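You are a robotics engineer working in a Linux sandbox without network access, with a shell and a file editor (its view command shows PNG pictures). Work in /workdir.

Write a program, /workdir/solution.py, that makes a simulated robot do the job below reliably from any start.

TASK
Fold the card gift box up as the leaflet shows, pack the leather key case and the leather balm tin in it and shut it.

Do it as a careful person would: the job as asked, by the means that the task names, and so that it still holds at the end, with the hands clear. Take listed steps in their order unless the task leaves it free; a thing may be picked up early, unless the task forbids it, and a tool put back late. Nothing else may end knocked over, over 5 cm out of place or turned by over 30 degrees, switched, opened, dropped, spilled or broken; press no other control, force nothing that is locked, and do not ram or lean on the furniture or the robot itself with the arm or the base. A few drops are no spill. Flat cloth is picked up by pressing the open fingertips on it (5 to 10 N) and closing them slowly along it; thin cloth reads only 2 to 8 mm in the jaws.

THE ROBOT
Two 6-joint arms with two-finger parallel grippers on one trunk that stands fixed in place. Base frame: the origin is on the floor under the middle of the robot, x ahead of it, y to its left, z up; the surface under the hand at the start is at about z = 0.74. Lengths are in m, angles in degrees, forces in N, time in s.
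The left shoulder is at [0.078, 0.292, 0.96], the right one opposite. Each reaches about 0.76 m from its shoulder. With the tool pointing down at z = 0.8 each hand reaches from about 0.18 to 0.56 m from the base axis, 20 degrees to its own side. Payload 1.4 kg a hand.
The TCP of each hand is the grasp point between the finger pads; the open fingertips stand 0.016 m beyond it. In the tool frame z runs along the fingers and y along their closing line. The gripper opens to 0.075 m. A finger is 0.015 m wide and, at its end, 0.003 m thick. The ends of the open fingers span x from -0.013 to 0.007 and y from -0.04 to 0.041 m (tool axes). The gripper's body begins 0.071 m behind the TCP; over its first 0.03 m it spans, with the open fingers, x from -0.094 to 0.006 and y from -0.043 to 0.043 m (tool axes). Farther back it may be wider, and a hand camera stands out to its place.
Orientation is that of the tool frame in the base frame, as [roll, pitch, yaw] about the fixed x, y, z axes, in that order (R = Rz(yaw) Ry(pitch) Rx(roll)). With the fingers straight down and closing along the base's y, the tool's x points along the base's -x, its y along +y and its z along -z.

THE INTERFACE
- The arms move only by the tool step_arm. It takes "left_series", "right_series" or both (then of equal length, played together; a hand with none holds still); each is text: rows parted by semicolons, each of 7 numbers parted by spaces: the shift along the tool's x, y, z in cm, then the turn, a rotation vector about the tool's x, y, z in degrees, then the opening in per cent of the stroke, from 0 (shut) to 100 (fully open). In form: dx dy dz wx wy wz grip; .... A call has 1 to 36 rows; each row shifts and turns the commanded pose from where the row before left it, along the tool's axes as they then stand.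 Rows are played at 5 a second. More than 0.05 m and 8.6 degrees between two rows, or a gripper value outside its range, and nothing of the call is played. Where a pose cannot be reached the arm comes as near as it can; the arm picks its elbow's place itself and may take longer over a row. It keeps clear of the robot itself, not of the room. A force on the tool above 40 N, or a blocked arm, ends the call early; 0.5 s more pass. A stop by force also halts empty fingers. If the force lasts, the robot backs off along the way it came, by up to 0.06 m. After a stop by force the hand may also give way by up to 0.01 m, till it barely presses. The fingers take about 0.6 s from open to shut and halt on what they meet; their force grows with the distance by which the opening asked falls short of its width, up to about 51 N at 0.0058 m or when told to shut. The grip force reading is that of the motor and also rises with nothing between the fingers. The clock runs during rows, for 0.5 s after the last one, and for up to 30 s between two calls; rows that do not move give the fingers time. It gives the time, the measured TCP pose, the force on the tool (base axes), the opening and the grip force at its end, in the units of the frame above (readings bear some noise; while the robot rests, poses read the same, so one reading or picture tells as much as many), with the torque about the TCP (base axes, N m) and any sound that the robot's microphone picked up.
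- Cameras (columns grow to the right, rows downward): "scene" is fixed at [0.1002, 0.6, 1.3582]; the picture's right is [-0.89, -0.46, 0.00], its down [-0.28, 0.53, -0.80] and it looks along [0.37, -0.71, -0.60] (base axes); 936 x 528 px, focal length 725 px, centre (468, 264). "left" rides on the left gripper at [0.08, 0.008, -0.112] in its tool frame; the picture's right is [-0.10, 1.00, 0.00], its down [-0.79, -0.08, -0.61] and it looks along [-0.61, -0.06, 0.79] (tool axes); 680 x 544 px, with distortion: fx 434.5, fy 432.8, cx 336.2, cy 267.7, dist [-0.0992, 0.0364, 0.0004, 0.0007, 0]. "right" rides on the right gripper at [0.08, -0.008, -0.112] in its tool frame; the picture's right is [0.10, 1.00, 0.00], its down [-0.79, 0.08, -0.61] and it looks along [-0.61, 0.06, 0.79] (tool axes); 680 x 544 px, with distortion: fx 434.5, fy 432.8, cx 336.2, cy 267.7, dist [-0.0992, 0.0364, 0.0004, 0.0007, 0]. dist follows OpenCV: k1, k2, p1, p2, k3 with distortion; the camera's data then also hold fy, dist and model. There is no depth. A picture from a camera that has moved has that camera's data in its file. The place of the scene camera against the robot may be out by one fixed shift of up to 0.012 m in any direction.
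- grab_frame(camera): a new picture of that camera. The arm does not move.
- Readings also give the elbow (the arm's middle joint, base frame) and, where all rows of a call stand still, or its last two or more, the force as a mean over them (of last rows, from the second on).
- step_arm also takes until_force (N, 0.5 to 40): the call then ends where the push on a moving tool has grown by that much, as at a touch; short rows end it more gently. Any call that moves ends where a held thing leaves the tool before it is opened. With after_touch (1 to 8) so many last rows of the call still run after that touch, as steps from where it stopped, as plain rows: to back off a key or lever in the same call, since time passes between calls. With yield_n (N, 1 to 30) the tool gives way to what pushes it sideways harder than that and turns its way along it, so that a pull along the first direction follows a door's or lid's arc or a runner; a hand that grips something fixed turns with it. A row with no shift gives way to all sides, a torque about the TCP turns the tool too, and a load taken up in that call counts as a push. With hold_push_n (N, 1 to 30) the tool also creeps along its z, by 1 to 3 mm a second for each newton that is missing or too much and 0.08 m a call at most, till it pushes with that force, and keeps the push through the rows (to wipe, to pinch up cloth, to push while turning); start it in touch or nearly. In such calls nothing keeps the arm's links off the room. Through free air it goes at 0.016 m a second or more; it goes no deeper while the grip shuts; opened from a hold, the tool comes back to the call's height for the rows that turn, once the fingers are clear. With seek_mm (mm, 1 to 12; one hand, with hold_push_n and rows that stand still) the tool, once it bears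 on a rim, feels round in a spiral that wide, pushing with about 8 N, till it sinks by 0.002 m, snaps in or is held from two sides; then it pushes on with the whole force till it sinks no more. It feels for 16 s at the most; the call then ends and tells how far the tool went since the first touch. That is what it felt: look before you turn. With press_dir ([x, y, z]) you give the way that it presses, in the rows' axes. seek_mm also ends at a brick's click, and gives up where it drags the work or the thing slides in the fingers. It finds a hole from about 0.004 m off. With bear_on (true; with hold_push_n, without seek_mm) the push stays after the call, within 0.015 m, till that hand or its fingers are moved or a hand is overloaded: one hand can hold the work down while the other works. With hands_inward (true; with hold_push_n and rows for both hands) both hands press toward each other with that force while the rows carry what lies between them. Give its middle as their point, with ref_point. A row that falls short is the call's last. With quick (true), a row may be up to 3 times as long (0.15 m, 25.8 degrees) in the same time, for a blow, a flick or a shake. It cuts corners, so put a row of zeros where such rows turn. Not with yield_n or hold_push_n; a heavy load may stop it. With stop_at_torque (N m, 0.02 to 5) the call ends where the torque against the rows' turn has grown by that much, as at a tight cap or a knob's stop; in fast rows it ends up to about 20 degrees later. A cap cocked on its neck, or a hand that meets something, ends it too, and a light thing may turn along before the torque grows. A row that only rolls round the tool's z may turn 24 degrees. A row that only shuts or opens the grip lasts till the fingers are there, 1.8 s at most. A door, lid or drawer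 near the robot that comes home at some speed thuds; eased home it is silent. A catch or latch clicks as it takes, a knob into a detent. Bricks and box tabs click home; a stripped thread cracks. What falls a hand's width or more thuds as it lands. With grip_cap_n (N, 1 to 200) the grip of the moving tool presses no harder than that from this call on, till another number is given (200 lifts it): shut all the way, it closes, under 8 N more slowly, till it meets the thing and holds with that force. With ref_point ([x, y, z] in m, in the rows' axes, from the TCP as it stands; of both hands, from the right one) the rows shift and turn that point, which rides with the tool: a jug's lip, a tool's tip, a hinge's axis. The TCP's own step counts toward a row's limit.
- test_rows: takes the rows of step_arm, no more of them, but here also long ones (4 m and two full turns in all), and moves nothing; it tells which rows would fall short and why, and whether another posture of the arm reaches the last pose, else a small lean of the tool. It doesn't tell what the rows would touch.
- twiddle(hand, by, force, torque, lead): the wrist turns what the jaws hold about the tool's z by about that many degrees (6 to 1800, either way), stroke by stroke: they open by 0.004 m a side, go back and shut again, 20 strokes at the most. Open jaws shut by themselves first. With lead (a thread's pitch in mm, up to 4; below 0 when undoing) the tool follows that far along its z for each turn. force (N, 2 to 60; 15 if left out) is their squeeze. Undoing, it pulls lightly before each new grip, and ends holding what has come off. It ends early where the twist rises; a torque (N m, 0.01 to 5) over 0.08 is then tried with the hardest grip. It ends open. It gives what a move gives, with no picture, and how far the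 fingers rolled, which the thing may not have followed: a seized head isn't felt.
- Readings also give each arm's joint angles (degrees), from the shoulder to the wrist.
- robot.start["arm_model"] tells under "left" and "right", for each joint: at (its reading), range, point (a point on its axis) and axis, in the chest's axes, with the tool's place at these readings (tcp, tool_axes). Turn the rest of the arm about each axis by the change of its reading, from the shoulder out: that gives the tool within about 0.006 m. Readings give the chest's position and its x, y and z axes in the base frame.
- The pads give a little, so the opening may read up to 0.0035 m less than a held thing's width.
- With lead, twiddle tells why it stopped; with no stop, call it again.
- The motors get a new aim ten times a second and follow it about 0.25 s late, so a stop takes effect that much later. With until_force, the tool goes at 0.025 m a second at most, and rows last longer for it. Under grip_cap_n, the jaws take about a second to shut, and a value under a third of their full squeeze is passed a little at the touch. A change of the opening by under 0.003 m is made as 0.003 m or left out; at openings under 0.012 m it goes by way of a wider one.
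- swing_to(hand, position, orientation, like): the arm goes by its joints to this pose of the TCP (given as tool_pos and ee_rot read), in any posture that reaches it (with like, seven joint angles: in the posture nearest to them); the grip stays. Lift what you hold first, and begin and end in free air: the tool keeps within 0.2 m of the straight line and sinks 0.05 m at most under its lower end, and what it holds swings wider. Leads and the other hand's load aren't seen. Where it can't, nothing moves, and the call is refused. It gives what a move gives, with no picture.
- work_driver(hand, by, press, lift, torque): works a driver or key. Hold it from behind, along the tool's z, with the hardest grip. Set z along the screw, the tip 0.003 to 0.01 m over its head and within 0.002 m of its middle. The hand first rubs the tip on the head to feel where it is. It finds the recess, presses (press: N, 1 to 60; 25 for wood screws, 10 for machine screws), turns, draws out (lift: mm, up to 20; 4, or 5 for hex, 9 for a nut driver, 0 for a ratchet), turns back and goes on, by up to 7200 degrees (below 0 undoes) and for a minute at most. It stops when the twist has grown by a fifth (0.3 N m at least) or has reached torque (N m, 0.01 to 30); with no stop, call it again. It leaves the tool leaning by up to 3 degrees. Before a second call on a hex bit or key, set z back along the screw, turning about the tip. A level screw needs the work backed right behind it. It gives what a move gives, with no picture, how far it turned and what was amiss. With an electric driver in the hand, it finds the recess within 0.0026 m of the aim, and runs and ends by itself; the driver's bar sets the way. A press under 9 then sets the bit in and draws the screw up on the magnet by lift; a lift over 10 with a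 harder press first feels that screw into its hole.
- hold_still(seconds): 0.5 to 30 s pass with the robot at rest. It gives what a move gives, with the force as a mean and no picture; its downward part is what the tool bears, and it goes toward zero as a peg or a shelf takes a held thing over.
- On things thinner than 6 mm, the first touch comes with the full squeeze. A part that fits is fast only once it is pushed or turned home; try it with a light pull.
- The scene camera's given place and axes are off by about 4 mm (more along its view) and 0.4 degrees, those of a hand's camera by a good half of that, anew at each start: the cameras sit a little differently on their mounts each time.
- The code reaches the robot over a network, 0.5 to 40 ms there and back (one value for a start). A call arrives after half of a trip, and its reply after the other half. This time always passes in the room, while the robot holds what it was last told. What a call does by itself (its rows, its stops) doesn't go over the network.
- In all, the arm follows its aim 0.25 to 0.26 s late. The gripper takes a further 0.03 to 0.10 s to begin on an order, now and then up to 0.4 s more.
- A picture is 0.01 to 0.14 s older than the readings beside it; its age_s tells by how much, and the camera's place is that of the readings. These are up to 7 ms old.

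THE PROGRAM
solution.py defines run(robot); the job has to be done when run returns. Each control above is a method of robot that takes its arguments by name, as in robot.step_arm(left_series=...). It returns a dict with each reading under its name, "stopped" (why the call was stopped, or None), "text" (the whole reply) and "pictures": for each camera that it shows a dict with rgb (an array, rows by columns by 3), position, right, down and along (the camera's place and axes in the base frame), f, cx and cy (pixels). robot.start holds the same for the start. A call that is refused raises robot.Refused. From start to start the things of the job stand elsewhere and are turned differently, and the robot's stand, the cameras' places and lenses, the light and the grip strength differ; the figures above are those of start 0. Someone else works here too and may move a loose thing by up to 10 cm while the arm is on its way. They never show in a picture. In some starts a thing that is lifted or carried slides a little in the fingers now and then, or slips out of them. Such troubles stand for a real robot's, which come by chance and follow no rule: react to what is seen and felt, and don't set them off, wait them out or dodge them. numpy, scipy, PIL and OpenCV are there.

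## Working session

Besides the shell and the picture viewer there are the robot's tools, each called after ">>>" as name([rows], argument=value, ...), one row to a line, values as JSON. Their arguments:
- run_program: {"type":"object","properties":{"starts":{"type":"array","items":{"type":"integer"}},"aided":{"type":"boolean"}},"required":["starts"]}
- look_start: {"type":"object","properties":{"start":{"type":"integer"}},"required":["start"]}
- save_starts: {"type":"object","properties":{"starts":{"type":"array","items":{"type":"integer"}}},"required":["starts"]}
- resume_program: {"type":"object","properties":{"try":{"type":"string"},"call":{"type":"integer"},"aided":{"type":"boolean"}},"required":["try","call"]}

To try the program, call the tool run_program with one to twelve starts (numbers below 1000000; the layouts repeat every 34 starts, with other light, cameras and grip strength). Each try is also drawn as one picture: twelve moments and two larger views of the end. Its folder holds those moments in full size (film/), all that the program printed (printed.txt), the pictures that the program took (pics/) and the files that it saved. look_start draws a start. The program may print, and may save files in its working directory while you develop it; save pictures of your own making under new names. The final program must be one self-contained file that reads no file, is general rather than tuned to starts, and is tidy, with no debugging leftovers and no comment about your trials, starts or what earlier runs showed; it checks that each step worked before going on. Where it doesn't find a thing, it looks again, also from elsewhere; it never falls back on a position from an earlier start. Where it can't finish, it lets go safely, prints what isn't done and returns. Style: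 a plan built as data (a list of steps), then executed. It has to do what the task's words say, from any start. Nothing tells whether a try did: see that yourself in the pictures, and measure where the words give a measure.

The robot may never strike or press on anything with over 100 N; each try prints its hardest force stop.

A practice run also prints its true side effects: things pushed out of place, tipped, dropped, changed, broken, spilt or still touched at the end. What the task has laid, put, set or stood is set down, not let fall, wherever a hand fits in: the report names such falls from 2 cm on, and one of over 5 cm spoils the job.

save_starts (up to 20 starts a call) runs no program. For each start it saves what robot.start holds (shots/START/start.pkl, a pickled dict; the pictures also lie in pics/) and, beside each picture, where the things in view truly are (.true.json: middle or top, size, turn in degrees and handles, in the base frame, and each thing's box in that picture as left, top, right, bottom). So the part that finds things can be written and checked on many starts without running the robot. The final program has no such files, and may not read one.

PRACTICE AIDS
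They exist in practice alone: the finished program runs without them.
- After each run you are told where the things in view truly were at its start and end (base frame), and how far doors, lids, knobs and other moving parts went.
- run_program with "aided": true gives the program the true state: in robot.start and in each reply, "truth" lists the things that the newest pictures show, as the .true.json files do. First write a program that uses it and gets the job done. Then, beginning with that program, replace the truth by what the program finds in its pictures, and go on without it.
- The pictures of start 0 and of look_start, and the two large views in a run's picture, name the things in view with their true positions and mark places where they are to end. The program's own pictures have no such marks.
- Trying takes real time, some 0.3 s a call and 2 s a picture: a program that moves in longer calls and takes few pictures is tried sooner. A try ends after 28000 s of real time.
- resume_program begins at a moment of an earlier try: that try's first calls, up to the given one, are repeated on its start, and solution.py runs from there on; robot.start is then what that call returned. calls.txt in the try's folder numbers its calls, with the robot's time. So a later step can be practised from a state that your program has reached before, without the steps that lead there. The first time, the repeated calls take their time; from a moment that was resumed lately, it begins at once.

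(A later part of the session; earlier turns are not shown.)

```bash
cd /workdir; cat src/a_geo.py src/b_arm.py
```

```text
"""Folds the card gift box, packs the key case and the balm tin in it and shuts it.

Lengths are in mm, angles in degrees, forces in N. Poses are 4 x 4 matrices; the pose
of a hand is that of the point between its fingertips, with the tool's axes.
"""
import re
from collections import namedtuple

import cv2
import numpy as np
from numpy.linalg import inv, norm
from scipy.spatial import cKDTree

TABLE = 740.0
X, Y, Z = np.eye(3)


class Failure(Exception):
    """A step that could not be done."""


# ---------------------------------------------------------------- geometry

def sin(degrees):
    return np.sin(np.radians(degrees))


def cos(degrees):
    return np.cos(np.radians(degrees))


def bearing(x, y):
    return np.degrees(np.arctan2(y, x))


def wrap(degrees):
    return (degrees + 180) % 360 - 180


def unit(v):
    v = np.asarray(v, float)
    return v / (norm(v, axis=-1, keepdims=True) + 1e-12)


def pose(point, axes=None):
    T = np.eye(4)
    T[:3, 3] = point
    if axes is not None:
        T[:3, :3] = axes
    return T


def shift(x=0.0, y=0.0, z=0.0):
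    return pose((x, y, z))


def twist(v):
    """The pose for a shift and a rotation vector."""
    return pose(v[:3], cv2.Rodrigues(np.radians(np.asarray(v[3:6], float)))[0])


def untwist(T):
    R = T[:3, :3]
    axis = np.array([R[2, 1] - R[1, 2], R[0, 2] - R[2, 0], R[1, 0] - R[0, 1]])
    if np.trace(R) < -0.9:
        return np.r_[T[:3, 3], np.degrees(cv2.Rodrigues(R)[0].ravel())]
    return np.r_[T[:3, 3], unit(axis) * bearing(np.trace(R) - 1, norm(axis))]


def turn(axis, degrees, about=(0, 0, 0)):
    R = cv2.Rodrigues(np.radians(degrees) * np.asarray(axis, float))[0]
    return pose(about - R @ about, R)


def carry(T, points):
    return np.asarray(points, float) @ T[:3, :3].T + T[:3, 3]


def blend(A, B, share):
    step = untwist(inv(A) @ B)
    return A @ twist(step * share)


def apart(A, B):
    step = untwist(inv(A) @ B)
    return norm(step[:3]), norm(step[3:])


def on_table(x, y, yaw=0.0, height=0.0):
    return shift(x, y, TABLE + height) @ turn(Z, yaw)


def yaw_of(T):
    return bearing(T[0, 0], T[1, 0])


def hand_pose(tip, heading, dip=0.0, roll=0.0):
    """Fingers down at tip, the camera toward heading; dip lowers the camera, roll leans the hand to its own +y."""
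    return pose(tip) @ turn(Z, heading) @ turn(X, 180 + roll) @ turn(Y, -dip)


def block(xs, ys, zs):
    return np.array([(x, y, z) for x in xs for y in ys for z in zs], float)


# ---------------------------------------------------------------- the arms

SIGN = {'left': 1.0, 'right': -1.0}
UPPER_ARM, FOREARM, FOREARM_BEND, WRIST = 264.0, 252.2, 13.76, 73.9
TIP_BEYOND_TCP = 15.0
WRIST_IN_HAND = np.array([-43.9, 0.0, -166.4 - TIP_BEYOND_TCP])
LIMITS = np.array([[-148, 173], [-88, 118], [2, 175], [-88, 88], [2, 178], [-118, 118]], float)
STROKE = 75.0
LINK_MASSES = [(1, (0, 0, 132), 1.2), (2, (-50, 0, 120), 1.0), (3, (0, 0, 60), 0.45),
               (4, (0, 0, 20), 0.4), (5, (0, 0, 80), 0.6)]
STIFFNESS = np.array([80, 80, 80, 15, 10, 10.0])            # of the joints' servos, N m / rad
LAG = np.array([0.25, 0.5, 0.35, 0.24, 0.26, 0.24])         # by which friction holds a joint back
SAG = np.array([0, 0.048, 0.025, 0.71, 0, 0])               # unread bend under gravity, degrees / N m
SLACK = np.array([-0.14, -0.02, -0.01, -0.025, -0.04, -0.04])
FLAW_SPREAD = np.array([1, 1, 1, 4, 1, 4, .5, .5, .5, .25, .25, .25, 15, 15, 4])

Aim = namedtuple('Aim', 'pose gap push')


def shoulder(side):
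    return np.array([60.0, 300.0 * SIGN[side], 960.0])


def link_poses(side, q):
    s = SIGN[side]
    steps = [pose(shoulder(side)) @ turn(Z, -s * q[0]),
             shift(20) @ turn(Y, q[1]),
             shift(z=UPPER_ARM) @ turn(Y, q[2]),
             shift(-FOREARM * sin(FOREARM_BEND), 0, FOREARM * cos(FOREARM_BEND)) @ turn(Y, q[3]),
             shift(z=WRIST) @ turn(X, -s * (q[4] - 90)),
             turn(Z, -s * q[5]),
             pose(-WRIST_IN_HAND)]
    links = steps[:1]
    for step in steps[1:]:
        links.append(links[-1] @ step)
    return links


def solve_joints(side, T):
    """The joint angles for a pose of the hand, and the reach that is left over."""
    s = SIGN[side]
    w = carry(T, WRIST_IN_HAND) - shoulder(side)
    azimuth = bearing(w[0], w[1])
    R = (turn(Z, -azimuth) @ T)[:3, :3]
    pitch = bearing(R[2, 2], R[0, 2]) % 360
    lean = np.degrees(np.arcsin(np.clip(-R[1, 2], -1, 1)))
    out, up = np.hypot(w[0], w[1]) - 20 - WRIST * sin(pitch), w[2] - WRIST * cos(pitch)
    span = np.hypot(out, up)
    bend = np.degrees(np.arccos(np.clip((span**2 - UPPER_ARM**2 - FOREARM**2) / (2 * UPPER_ARM * FOREARM), -1, 1)))
    lift = bearing(up, out) - bearing(UPPER_ARM + FOREARM * cos(bend), FOREARM * sin(bend))
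    elbow = bend + FOREARM_BEND
    q = np.array([-s * azimuth, lift, elbow, pitch - lift - elbow, 90 - s * lean, -s * bearing(R[1, 1], R[1, 0])])
    return q, UPPER_ARM + FOREARM - 4 - span


def sag(side, q):
    links = link_poses(side, q)
    torque = [sum(0.00981 * mass * (carry(links[k], middle) - links[j][:3, 3]) @ links[0][:3, 0]
                  for k, middle, mass in LINK_MASSES if k >= j) for j in range(6)]
    return SAG * torque


def lens_mount(side):
    s = SIGN[side]
    right, along = np.array([-0.0971 * s, 0.9953, 0.0011]), np.array([-0.6099, -0.0594 * s, 0.7902])
    u, _, v = np.linalg.svd(np.array([right, np.cross(along, right), along]).T)
    return pose([79.0, 7.9 * s, -112.2 - TIP_BEYOND_TCP], u @ v)


def read_pose(reply, side):
    roll, pitch, yaw = reply[side + '_ee_rot']
    return (pose(np.array(reply[side + '_tool_pos']) * 1000) @ turn(Z, yaw) @ turn(Y, pitch) @ turn(X, roll)
            @ shift(z=TIP_BEYOND_TCP))


class Arm:
    """One arm: what it reads, what it was told, and how it differs from its readings.

    flaws holds the offsets of the six joints, the fingertips, the camera's turn and the shoulder.
    """

    def __init__(self, side, reply):
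        self.side = side
        self.flaws, self.lens = np.zeros(15), np.zeros(3)
        self.q = solve_joints(side, read_pose(reply, side))[0]
        self.slack, self.trim = np.zeros(6), np.zeros(6)
        self.asked_gap = STROKE
        self.note(reply)
        self.give_way()

    def note(self, reply):
        self.read = read_pose(reply, self.side)
        q = solve_joints(self.side, self.read)[0]
        self.slack = np.clip(self.slack + (q - self.q) / 0.3, -1, 1)
        self.q = q
        self.force = np.array(reply.get(self.side + '_mean force', reply[self.side + '_ft_force']))
        self.gap = reply[self.side + '_finger_gap'] * 1000
        self.squeeze = reply[self.side + '_grip_force']

    def give_way(self):
        """Takes the place where the arm has stopped for its aim."""
        self.told, self.goal, self.lead = self.read, self.q, np.zeros(6)
        self.aim = Aim(self.pose_at(self.q), self.asked_gap, np.zeros(6))

    def pose_at(self, q, bend=None, flaws=None):
        flaws = self.flaws if flaws is None else flaws
        bend = sag(self.side, q) if bend is None else bend
        return pose(flaws[12:]) @ link_poses(self.side, q + flaws[:6] + bend)[-1] @ pose(flaws[6:9] + 1.6 * X)

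    @property
    def bend(self):
        return sag(self.side, self.q) + SLACK * self.slack

    @property
    def pose(self):
        return self.pose_at(self.q, self.bend)

    def mount(self, flaws=None):
        flaws = self.flaws if flaws is None else flaws
        return pose(self.lens) @ lens_mount(self.side) @ twist(np.r_[0, 0, 0, flaws[9:12]])

    def joints_for(self, T):
        """The readings at which the hand truly has this pose, and the margin to the arm's limits."""
        q, reach = solve_joints(self.side, pose(-self.flaws[12:]) @ T @ pose(-self.flaws[6:9] - 1.6 * X))
        q = q - self.flaws[:6] - sag(self.side, q)
        return q, min(reach, (q - LIMITS[:, 0]).min(), (LIMITS[:, 1] - q).min())

    def tell(self, aim):
        """The pose to command, so that the soft joints reach the aim and exert its push."""
        q = self.joints_for(aim.pose)[0]
        self.lead = np.clip(self.lead + (q - self.goal) / 0.1, -1, 1)
        self.trim = self.trim * np.exp(-np.abs(q - self.goal).max() / 25)
        self.goal, self.aim, self.asked_gap = q, aim, aim.gap
        links, s = link_poses(self.side, q), SIGN[self.side]
        axes = [-s * links[0][:3, 2], links[1][:3, 1], links[2][:3, 1], links[3][:3, 1],
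                -s * links[4][:3, 0], -s * links[5][:3, 2]]
        torque = np.array([axis @ (np.cross(links[6][:3, 3] - link[:3, 3], aim.push[:3]) + aim.push[3:])
                           for axis, link in zip(axes, links)]) / 1000
        told = q + LAG * self.lead + self.trim + np.degrees(torque / STIFFNESS)
        self.told = link_poses(self.side, np.clip(told, LIMITS[:, 0] + 0.5, LIMITS[:, 1] - 0.5))[-1]
        return self.told


class Way:
    """The aims that one hand is to go through, one to a row, built leg by leg."""

    def __init__(self, arm):
        self.arm, self.aims, self.last = arm, [], arm.aim

    def add(self, T=None, gap=None, push=None):
        """push is a force in the base frame, with or without a torque (N mm) about the fingertips."""
        push = self.last.push if push is None else np.r_[push, 0, 0, 0][:6]
        self.last = Aim(self.last.pose if T is None else T, self.last.gap if gap is None else gap, push)
        self.aims.append(self.last)
        return self

    def to(self, T=None, gap=None, push=None, step=30.0, swivel=7.0, rows=1):
        """Goes straight to a pose, while the push changes evenly."""
        start, T = self.last, self.last.pose if T is None else T
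        push = start.push if push is None else np.r_[push, 0, 0, 0][:6]
        length, angle = apart(start.pose, T)
        rows = int(np.ceil(max(length / step, angle / swivel, rows)))
        for share in np.arange(1, rows + 1) / rows:
            self.add(blend(start.pose, T, share), gap, start.push + (push - start.push) * share)
        return self

    def by(self, offset, **how):
        return self.to(pose(offset) @ self.last.pose, **how)

    def swing(self, T, gap=None):
        """Goes to a pose by the joints."""
        start, end = self.arm.joints_for(self.last.pose)[0], self.arm.joints_for(T)[0]
        length, angle = apart(self.last.pose, T)
        rows = int(np.ceil(max(np.abs(end - start).max() / 7, length / 38, angle / 7.5, 1)))
        for share in np.arange(1, rows) / rows:
            self.add(self.arm.pose_at(start + (end - start) * share), gap, (0, 0, 0))
        return self.add(T, gap, (0, 0, 0))

    def wait(self, rows, gap=None):
        return self.to(gap=gap, rows=rows)


class Rig:
    """The robot with its two arms."""

    def __init__(self, robot):
        self.robot = robot
        self.arms = {side: Arm(side, robot.start) for side in SIGN}
        self.left, self.right = self.arms['left'], self.arms['right']
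        self.heard = ''

    def note(self, reply):
        self.heard += reply['text']
        for arm in self.arms.values():
            arm.note(reply)

    def play(self, *ways, carry_on=False, **options):
        """Plays the ways together. Returns why the robot stopped early, if it did.

        With carry_on it goes on where the fingers only lost touch with the card.
        """
        ways = {way.arm.side: way for way in ways}
        at = {side: arm.told for side, arm in self.arms.items()}
        stops = []
        for i in range(max(len(way.aims) for way in ways.values())):
            for way in ways.values():
                if i < len(way.aims):
                    way.arm.tell(way.aims[i])
            stops.append({side: (arm.told, arm.asked_gap) for side, arm in self.arms.items()})
        moving = list(ways)
        for _ in range(8):
            stopped, done = self.send(at, stops, moving, options)
            if not (stopped and carry_on and 'held thing' in stopped):
                break
            at, moving = {side: arm.read for side, arm in self.arms.items()}, list(SIGN)
            stops = [stops[done]] * 2 + stops[done:]
        if stopped:
            for arm in self.arms.values():
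                arm.give_way()
        return stopped

    def send(self, at, stops, sides, options):
        """Sends the rows from one commanded pose through the stops. Returns why and at which stop it ended early."""
        rows, owners = {side: [] for side in sides}, []
        for i, stop in enumerate(stops):
            legs = {side: [T @ shift(z=-TIP_BEYOND_TCP) for T in (at[side], stop[side][0])] for side in sides}
            parts = int(np.ceil(max(max(length / 47, angle / 8.3, 1e-9)
                                    for length, angle in (apart(*leg) for leg in legs.values()))))
            for side, leg in legs.items():
                poses = [blend(*leg, k / parts) for k in range(parts + 1)]
                for A, B in zip(poses, poses[1:]):
                    row = np.r_[untwist(inv(A) @ B) * [.1, .1, .1, 1, 1, 1], np.clip(stop[side][1] / STROKE * 100, 0, 100)]
                    rows[side].append(' '.join('%.4f' % v for v in row))
            owners += [i] * parts
            at = {side: stop[side][0] for side in sides}
        cuts = np.linspace(0, len(owners), int(np.ceil(len(owners) / 36)) + 1).astype(int)
        for first, last in zip(cuts, cuts[1:]):
            reply = self.robot.step_arm(**{side + '_series': '; '.join(rows[side][first:last]) for side in sides}, **options)
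            self.note(reply)
            stopped = reply['stopped'] or ('out of reach' if 'out of reach' in reply['text'] else None)
            if stopped:
                row = re.search(r'row (\d+)', stopped)
                return stopped, owners[min(first + int(row[1]), last) - 1 if row else last - 1]
        return None, len(stops)

    def settle(self, *arms, within=1.0):
        """In free air: takes up what the hands still lack of their aims."""
        for _ in range(3):
            off = [arm for arm in arms if apart(arm.pose, arm.aim.pose)[0] > within]
            if not off:
                break
            for arm in off:
                lack = arm.goal - arm.q
                back = (lack * arm.lead < 0) & (np.abs(lack) > 0.08)
                arm.lead = np.where(back, np.sign(lack), arm.lead)
                arm.trim = arm.trim + np.clip(lack, -1.5, 1.5) * np.where(back, 0.5, 0.9)
            self.play(*[Way(arm).wait(2) for arm in off])

    def rest(self, seconds):
        self.note(self.robot.hold_still(seconds=seconds))

    def picture(self, camera):
        return self.robot.grab_frame(camera=camera)['pictures'][camera]
```

```bash
cd /workdir; cat src/c_box.py src/d_see.py
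```

```text
# ---------------------------------------------------------------- the box

# The box's frame lies in the middle of the base's card, with y toward the lid.
# A panel hangs on its parent by a hinge; out is the way from the hinge over the flat panel.
Panel = namedtuple('Panel', 'parent hinge out outline')
CARD = 3.0


def both_halves(half):
    return half + [(-x, y) for x, y in half[::-1]]


PANELS = {
    'base': Panel(None, None, None, both_halves([(86.5, -66.5), (86.5, 66.5)])),
    'front': Panel('base', (0, -66.5), (0, -1), both_halves([(88, -117.5), (88, -66.5)])),
    'top': Panel('front', (0, -117.5), (0, -1), both_halves([(84.3, -124.5), (84.3, -121), (88, -121), (88, -117.5)])),
    'inner': Panel('top', (0, -124.5), (0, -1), both_halves(
        [(30.5, -175.8), (32, -178.7), (64.5, -178.7), (66, -175.8), (81.2, -175.8), (84.1, -124.5)])),
    'back': Panel('base', (0, 66.5), (0, 1), both_halves([(87, 66.5), (87, 118)])),
    'lid': Panel('back', (0, 118), (0, 1), both_halves([(83, 118), (83, 240.5)])),
    'flap': Panel('lid', (0, 240.5), (0, 1), both_halves([(77.5, 240.5), (65.5, 283.5)])),
}
for _mark, _s in (('+', 1), ('-', -1)):
    for _name, _parent, _hinge, _out, _outline in (
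            ('side', 'base', (86.5, 0), (1, 0), [(86.5, -65.5), (138, -65.5), (138, 64), (86.5, 64)]),
            ('front ear', 'side' + _mark, (113, -63.5), (0, -1),
             [(90.4, -125.3), (126, -125.3), (136.2, -106), (136.2, -63.5), (90.4, -63.5)]),
            ('back ear', 'side' + _mark, (113, 63.5), (0, 1),
             [(90.5, 63.5), (136.2, 63.5), (136.2, 102), (126, 121), (90.5, 121)]),
            ('wing', 'lid', (82.5, 195), (1, 0),
             [(82.5, 124), (88, 124.8), (94.2, 127.2), (100.3, 132.1), (107.5, 140.1), (116.5, 153.7),
              (125.4, 170), (125.4, 218), (82.5, 233)])):
        PANELS[_name + _mark] = Panel(_parent, (_hinge[0] * _s, _hinge[1]), (_out[0] * _s, _out[1]),
                                      [(x * _s, y) for x, y in _outline][::_s])


class Box:
    """Where the box lies, how far each of its creases is bent, and which panel rests on the table."""

    def __init__(self, place, angles=None, resting='base'):
        self.place, self.resting = place, resting
        self.angles = dict.fromkeys(list(PANELS)[1:], 0.0) | (angles or {})

    def at(self, place, resting=None):
        return Box(place, self.angles, resting or self.resting)

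    def bent(self, angles):
        return Box(self.place, self.angles | angles, self.resting)

    def panels(self):
        poses = {'base': np.eye(4)}
        for name, angle in self.angles.items():
            parent, hinge, out, _ = PANELS[name]
            poses[name] = poses[parent] @ turn((out[1], -out[0], 0), angle, np.array([*hinge, 0.0]))
        ground = self.place @ inv(poses[self.resting])
        return {name: ground @ T for name, T in poses.items()}

    def corners(self):
        return np.vstack([carry(T, np.c_[PANELS[name].outline, np.zeros(len(PANELS[name].outline))])
                          for name, T in self.panels().items()])

    @property
    def tilt(self):
        return self.angles['back'] if self.resting == 'back' else 0.0

    def crease(self, name):
        """A frame on the crease, fixed to the parent: x along it, y out over the flat panel, z up from it."""
        parent, hinge, out, _ = PANELS[name]
        return self.panels()[parent] @ shift(*hinge) @ turn(Z, bearing(*out) - 90)


def box_at(x, y, yaw):
    return on_table(x, y, yaw, CARD / 2)


# ---------------------------------------------------------------- seeing

FINGER = np.array([(x, y, z) for x0, x1, thick, z in ((-5, 5, 2.3, 0), (-9, 6, 2.6, -3), (-30, 6, 6.3, -27),
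                                                      (-75, 6, 22, -70), (-94, 6, 22, -86))
                   for x in (x0, x1) for y in (0, thick)], float)
FINGER_EDGES = [((5.7, 2.3, -2.7), (6.2, 6.35, -27.2), 14), ((4.7, 0.6, -0.2), (4.7, 2.0, -0.2), 8),
                ((2.7, 0, -0.2), (-4.3, 0, -0.2), 6), ((-9.2, 0, -3.2), (-24.1, 0, -22.2), 14)]
SLOTS = [[(x0, -64), (x0, -59.4), (x1, -59.4), (x1, -64)] for x0, x1 in ((29.5, 66), (-66, -29.5))]


def hand_parts(side, gap):
    """Convex parts that make up a hand: the fingers, the body, the wrist, the camera's arm and the camera."""
    finger, y = FINGER + (0, gap / 2, 0), 8 * SIGN[side]
    return [finger, finger * (1, -1, 1), block((-94, 6), (-43, 43), (-116, -86)),
            block((-75, -13), (-31, 31), (-215, -116)), block((0, 85), (y - 9, y + 9), (-143, -127)),
            block((68, 100), (y - 15, y + 15), (-149, -115))]


def arm_parts(side, hand, gap):
    """Convex parts that make up an arm, in the base frame."""
    links = link_poses(side, solve_joints(side, hand)[0])
    return [carry(hand, part) for part in hand_parts(side, gap)] + [
        carry(links[1], block((-45, 45), (-45, 45), (-40, 300))), carry(links[2], block((-95, -5), (-40, 40), (0, 270))),
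        carry(links[3], block((-45, 45), (-40, 40), (-30, 110)))]


def filled(part):
    """A convex part's corners and points between them."""
    first, second = np.triu_indices(len(part), 1)
    return np.vstack([part] + [part[first] + share * (part[second] - part[first]) for share in (.25, .5, .75)])


class View:
    """A picture, the pose of its camera, and a mask of what the robot hides in it."""

    def __init__(self, picture, camera=None):
        self.rgb = picture['rgb']
        self.focal = np.array([picture['f'], picture.get('fy', picture['f'])])
        self.centre = np.array([picture['cx'], picture['cy']]) - 0.5
        self.distortion = np.array(picture.get('dist', np.zeros(5)), float)
        if camera is None:
            u, _, v = np.linalg.svd(np.array([picture[axis] for axis in ('right', 'down', 'along')], float).T)
            camera = pose(np.array(picture['position']) * 1000, u @ v)
        self.camera = camera
        self.hidden = np.zeros(self.rgb.shape[:2], np.uint8)
        self.light = cv2.GaussianBlur(self.rgb[..., 1].astype(np.float32), (0, 0), 0.8)

    def project(self, points, camera=None):
        seen = carry(inv(self.camera if camera is None else camera), points)
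        flat = seen[..., :2] / np.maximum(seen[..., 2:], 1.0)
        r2 = np.minimum((flat**2).sum(-1, keepdims=True), 2.0)
        k1, k2 = self.distortion[:2]
        return flat * (1 + k1 * r2 + k2 * r2**2) * self.focal + self.centre

    def rays(self, pixels):
        bent = flat = (np.asarray(pixels, float) - self.centre) / self.focal
        k1, k2 = self.distortion[:2]
        for _ in range(6):
            r2 = np.minimum((flat**2).sum(-1, keepdims=True), 2.0)
            flat = bent / (1 + k1 * r2 + k2 * r2**2)
        return unit(np.concatenate([flat, np.ones_like(flat[..., :1])], -1) @ self.camera[:3, :3].T)

    def hide(self, parts, margin):
        mask = np.zeros_like(self.hidden)
        for part in parts:
            points = filled(part)
            ahead = points[carry(inv(self.camera), points)[:, 2] > 15]
            if len(ahead) > 2:
                cv2.fillConvexPoly(mask, cv2.convexHull(self.project(ahead).clip(-5000, 5000).astype(np.int32)), 1)
        self.hidden |= cv2.dilate(mask, np.ones((2 * margin + 1,) * 2, np.uint8))


def sample(image, pixels, outside=None):
    pixels = pixels.astype(np.float32)
    if outside is None:
        return cv2.remap(image, pixels[..., 0], pixels[..., 1], cv2.INTER_LINEAR, borderMode=cv2.BORDER_REPLICATE)
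    return cv2.remap(image, pixels[..., 0], pixels[..., 1], cv2.INTER_NEAREST, borderValue=outside)


def nearest_edges(image, hidden, pixels, normals, reach, falling, least):
    """Looks along each normal for an edge; where falling is set, only for one from bright to dark."""
    steps = np.arange(-reach - 2, reach + 3)
    line = pixels[:, None] + steps[None, :, None] * normals[:, None]
    values, masked = sample(image, line), sample(hidden, line, 1)[:, 1:-1] > 0
    slope = values[:, :-2] - values[:, 2:]
    slope = np.where(falling[:, None], slope, np.abs(slope))
    peak = (slope[:, 1:-1] >= slope[:, :-2]) & (slope[:, 1:-1] > slope[:, 2:]) & ~masked[:, 1:-1]
    score = np.where(peak, np.minimum(slope[:, 1:-1], 2.5 * least[:, None]) * (1 - 0.5 * np.abs(steps[2:-2]) / reach), 0)
    row, best = np.arange(len(pixels)), score.argmax(1) + 1
    a, b, c = slope[row, best - 1], slope[row, best], slope[row, best + 1]
    offset = steps[1:-1][best] + 0.5 * (a - c) / np.minimum(a - 2 * b + c, -1e-6)
    return offset, (score.max(1) > 0) & (b > least) & ~masked[:, reach + 1]


def outline_points(outline, spacing=4.0):
    """Points along a polygon that runs counterclockwise, and their outward normals."""
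    corners, points, normals = np.array(outline, float), [], []
    for a, b in zip(corners, np.roll(corners, -1, 0)):
        length, along = norm(b - a), unit(b - a)
        if length >= 4:
            for run in np.linspace(1.5, length - 1.5, max(2, int(length / spacing))):
                points.append([*(a + along * run), 0])
                normals.append([along[1], -along[0], 0])
    return np.array(points), np.array(normals)


def rim_points():
    rims = [(name, panel.outline) for name, panel in PANELS.items()] + [('base', slot) for slot in SLOTS]
    found = [outline_points(outline) for _, outline in rims]
    owner = np.concatenate([[list(PANELS).index(name)] * len(points) for (name, _), (points, _) in zip(rims, found)])
    in_slot = np.arange(len(owner)) >= sum(len(points) for points, _ in found[:len(PANELS)])
    return np.vstack([points for points, _ in found]), np.vstack([normals for _, normals in found]), owner, in_slot


RIM, RIM_NORMAL, RIM_OWNER, IN_SLOT = rim_points()
HULLS = [outline_points(cv2.convexHull(np.float32(panel.outline))[:, 0], 1000) for panel in PANELS.values()]


def ranges_to_card(box, origin, rays):
    """How far each ray goes to each panel."""
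    ranges = []
    for T, (points, normals) in zip(box.panels().values(), HULLS):
        start, ways = carry(inv(T), origin), rays @ T[:3, :3]
        nearest = np.full(len(rays), np.inf)
        for face in (-CARD / 2, CARD / 2):
            far = (face - start[2]) / np.where(np.abs(ways[:, 2]) < 1e-6, 1e-6, ways[:, 2])
            inside = ((start + far[:, None] * ways) @ normals.T < (points * normals).sum(1)).all(1) & (far > 0)
            nearest = np.where(inside, np.minimum(nearest, far), nearest)
        ranges.append(nearest)
    return np.array(ranges)


Edges = namedtuple('Edges', 'owner local pixels normals bare')


def place_points(box, owner, local):
    T = np.array(list(box.panels().values()))[owner]
    return np.einsum('nij,nj->ni', T[:, :3, :3], local) + T[:, :3, 3]


def visible_edges(view, box, camera, clear=2.0):
    """The box's outlines as a camera would see them; bare marks those with no card behind them."""
    eye = camera[:3, 3]
    eyes = np.array([carry(inv(T), eye) for T in box.panels().values()])[RIM_OWNER] - RIM
    rim_shows = ((eyes * RIM_NORMAL).sum(1) > 0) & ~IN_SLOT
    level = np.sign(eyes[:, 2:]) * np.where(rim_shows, -1, 1)[:, None] * Z
    local = RIM + level * CARD / 2
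    along = np.cross(Z, RIM_NORMAL)
    across = unit(np.cross(eyes, along))
    across *= np.sign((across * (RIM_NORMAL + level * ~IN_SLOT[:, None])).sum(1, keepdims=True))
    points = place_points(box, RIM_OWNER, local)
    distance = norm(points - eye, axis=1)
    beside = place_points(box, RIM_OWNER, local + across * (clear * distance / view.focal[0])[:, None])
    ranges = ranges_to_card(box, eye, unit(beside - eye))
    ranges[RIM_OWNER, np.arange(len(RIM))] = np.inf
    behind = ranges.min(0) - distance
    pixels = view.project(points, camera)
    tangents = view.project(place_points(box, RIM_OWNER, local + along), camera) - pixels
    normals = unit(tangents[:, ::-1] * (1, -1))
    normals *= np.sign((normals * (view.project(beside, camera) - pixels)).sum(1, keepdims=True))
    shown = (behind > 14) & (sample(view.hidden, pixels[None], 1)[0] == 0) & (carry(inv(camera), points)[:, 2] > 40)
    return Edges(RIM_OWNER[shown], local[shown], pixels[shown], normals[shown], np.isinf(behind[shown]))


Fit = namedtuple('Fit', 'box camera share scatter')


def fit_box(view, box, place_spread, camera_spread, angle_spreads, reaches):
    """Moves the box, its creases and the camera, each within its spread, till the box's edges meet the picture's.

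    share tells how many of the edges that should show were met; scatter is the covariance of
    the box's place (3), the camera's (6) and the creases.
    """
    names = list(angle_spreads)
    spread = np.array([place_spread[0]] * 2 + [place_spread[1]] + [camera_spread[0]] * 3 + [camera_spread[1]] * 3
                      + list(angle_spreads.values()), float)

    def state(x):
        place = box.place @ shift(x[0], x[1]) @ turn(Z, x[2])
        return (box.at(place).bent({name: box.angles[name] + by for name, by in zip(names, x[9:])}),
                view.camera @ twist(x[3:9]))

    x, image = np.zeros(len(spread)), view.light / max(np.percentile(view.light, 85), 20)
    for reach in reaches:
        now, camera = state(x)
        edges = visible_edges(view, now, camera, 2.0 if reach < 6 else 8.0)
        if len(edges.owner) < 30:
            return Fit(box, view.camera, 0.0, np.diag(spread**2))
        offset, found = nearest_edges(image, view.hidden, edges.pixels, edges.normals, reach, edges.bare,
                                      np.where(edges.bare, 0.1, 0.04))
        slopes = []
        for step in np.eye(len(x)) * 0.01:
            moved, eye = state(x + step)
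            pixels = view.project(place_points(moved, edges.owner, edges.local), eye)
            slopes.append(((pixels - edges.pixels) * edges.normals).sum(1) / 0.01)
        slopes, change = np.array(slopes).T, np.zeros(len(x))
        trust = found * np.where(edges.bare, 1.0, 0.25) / (0.4 * reach)**2
        for tight in (0.6, 0.6, 0.3, 0.2, 0.2, 0.2):
            weight = trust / (1 + ((offset - slopes @ change) / (reach * tight))**2)
            normal = slopes.T @ (slopes * weight[:, None]) + np.diag(spread**-2)
            change = np.linalg.solve(normal, slopes.T @ (weight * offset) - x / spread**2)
        x = x + change
    met = found & (np.abs(offset - slopes @ change) < 1.5)
    return Fit(*state(x), met[edges.bare].sum() / max(edges.bare.sum(), 60), inv(normal))


def lens_offset(view, side, gap):
    """How far the camera sits off its given place, from where the fingers show. None if they don't show."""
    points, along = [], []
    for mirror in ((1, 1, 1), (1, -1, 1)):
        for a, b, count in FINGER_EDGES:
            points += list((np.linspace(a, b, count) + (0, gap / 2, 0)) * mirror)
            along += [unit(np.subtract(b, a)) * mirror] * count
    points, along = np.array(points), np.array(along)
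    middles = np.outer(np.sign(points[:, 1]), (0, gap / 2 + 1, 0)) - 15 * Z
    image = -0.7 * np.log(cv2.GaussianBlur(view.rgb[..., 0].astype(np.float32), (0, 0), 0.8) + 25)
    moved, everywhere = np.zeros(3), np.ones(len(points), bool)
    for reach in (28, 16, 8, 4, 3):
        camera = pose(moved) @ lens_mount(side)
        pixels = view.project(points, camera)
        normals = unit((view.project(points + 0.1 * along, camera) - pixels)[:, ::-1] * (1, -1))
        normals *= np.sign((normals * (pixels - view.project(middles, camera))).sum(1, keepdims=True))
        offset, found = nearest_edges(image, np.zeros_like(view.hidden), pixels, normals, reach, everywhere,
                                      0.12 * everywhere)
        if found.sum() < 20:
            return None
        slopes = np.array([((view.project(points - 0.01 * step, camera) - pixels) * normals).sum(1) / 0.01
                           for step in np.eye(3)]).T
        change = np.zeros(3)
        for tight in (0.6, 0.6, 0.2, 0.2, 0.2, 0.2):
            weight = found / (1 + ((offset - slopes @ change) / (reach * tight))**2)
            change = np.linalg.solve(slopes.T @ (slopes * weight[:, None]) + np.eye(3) * (reach / 50)**2,
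                                     slopes.T @ (weight * offset))
        moved = moved + change
    return moved
```

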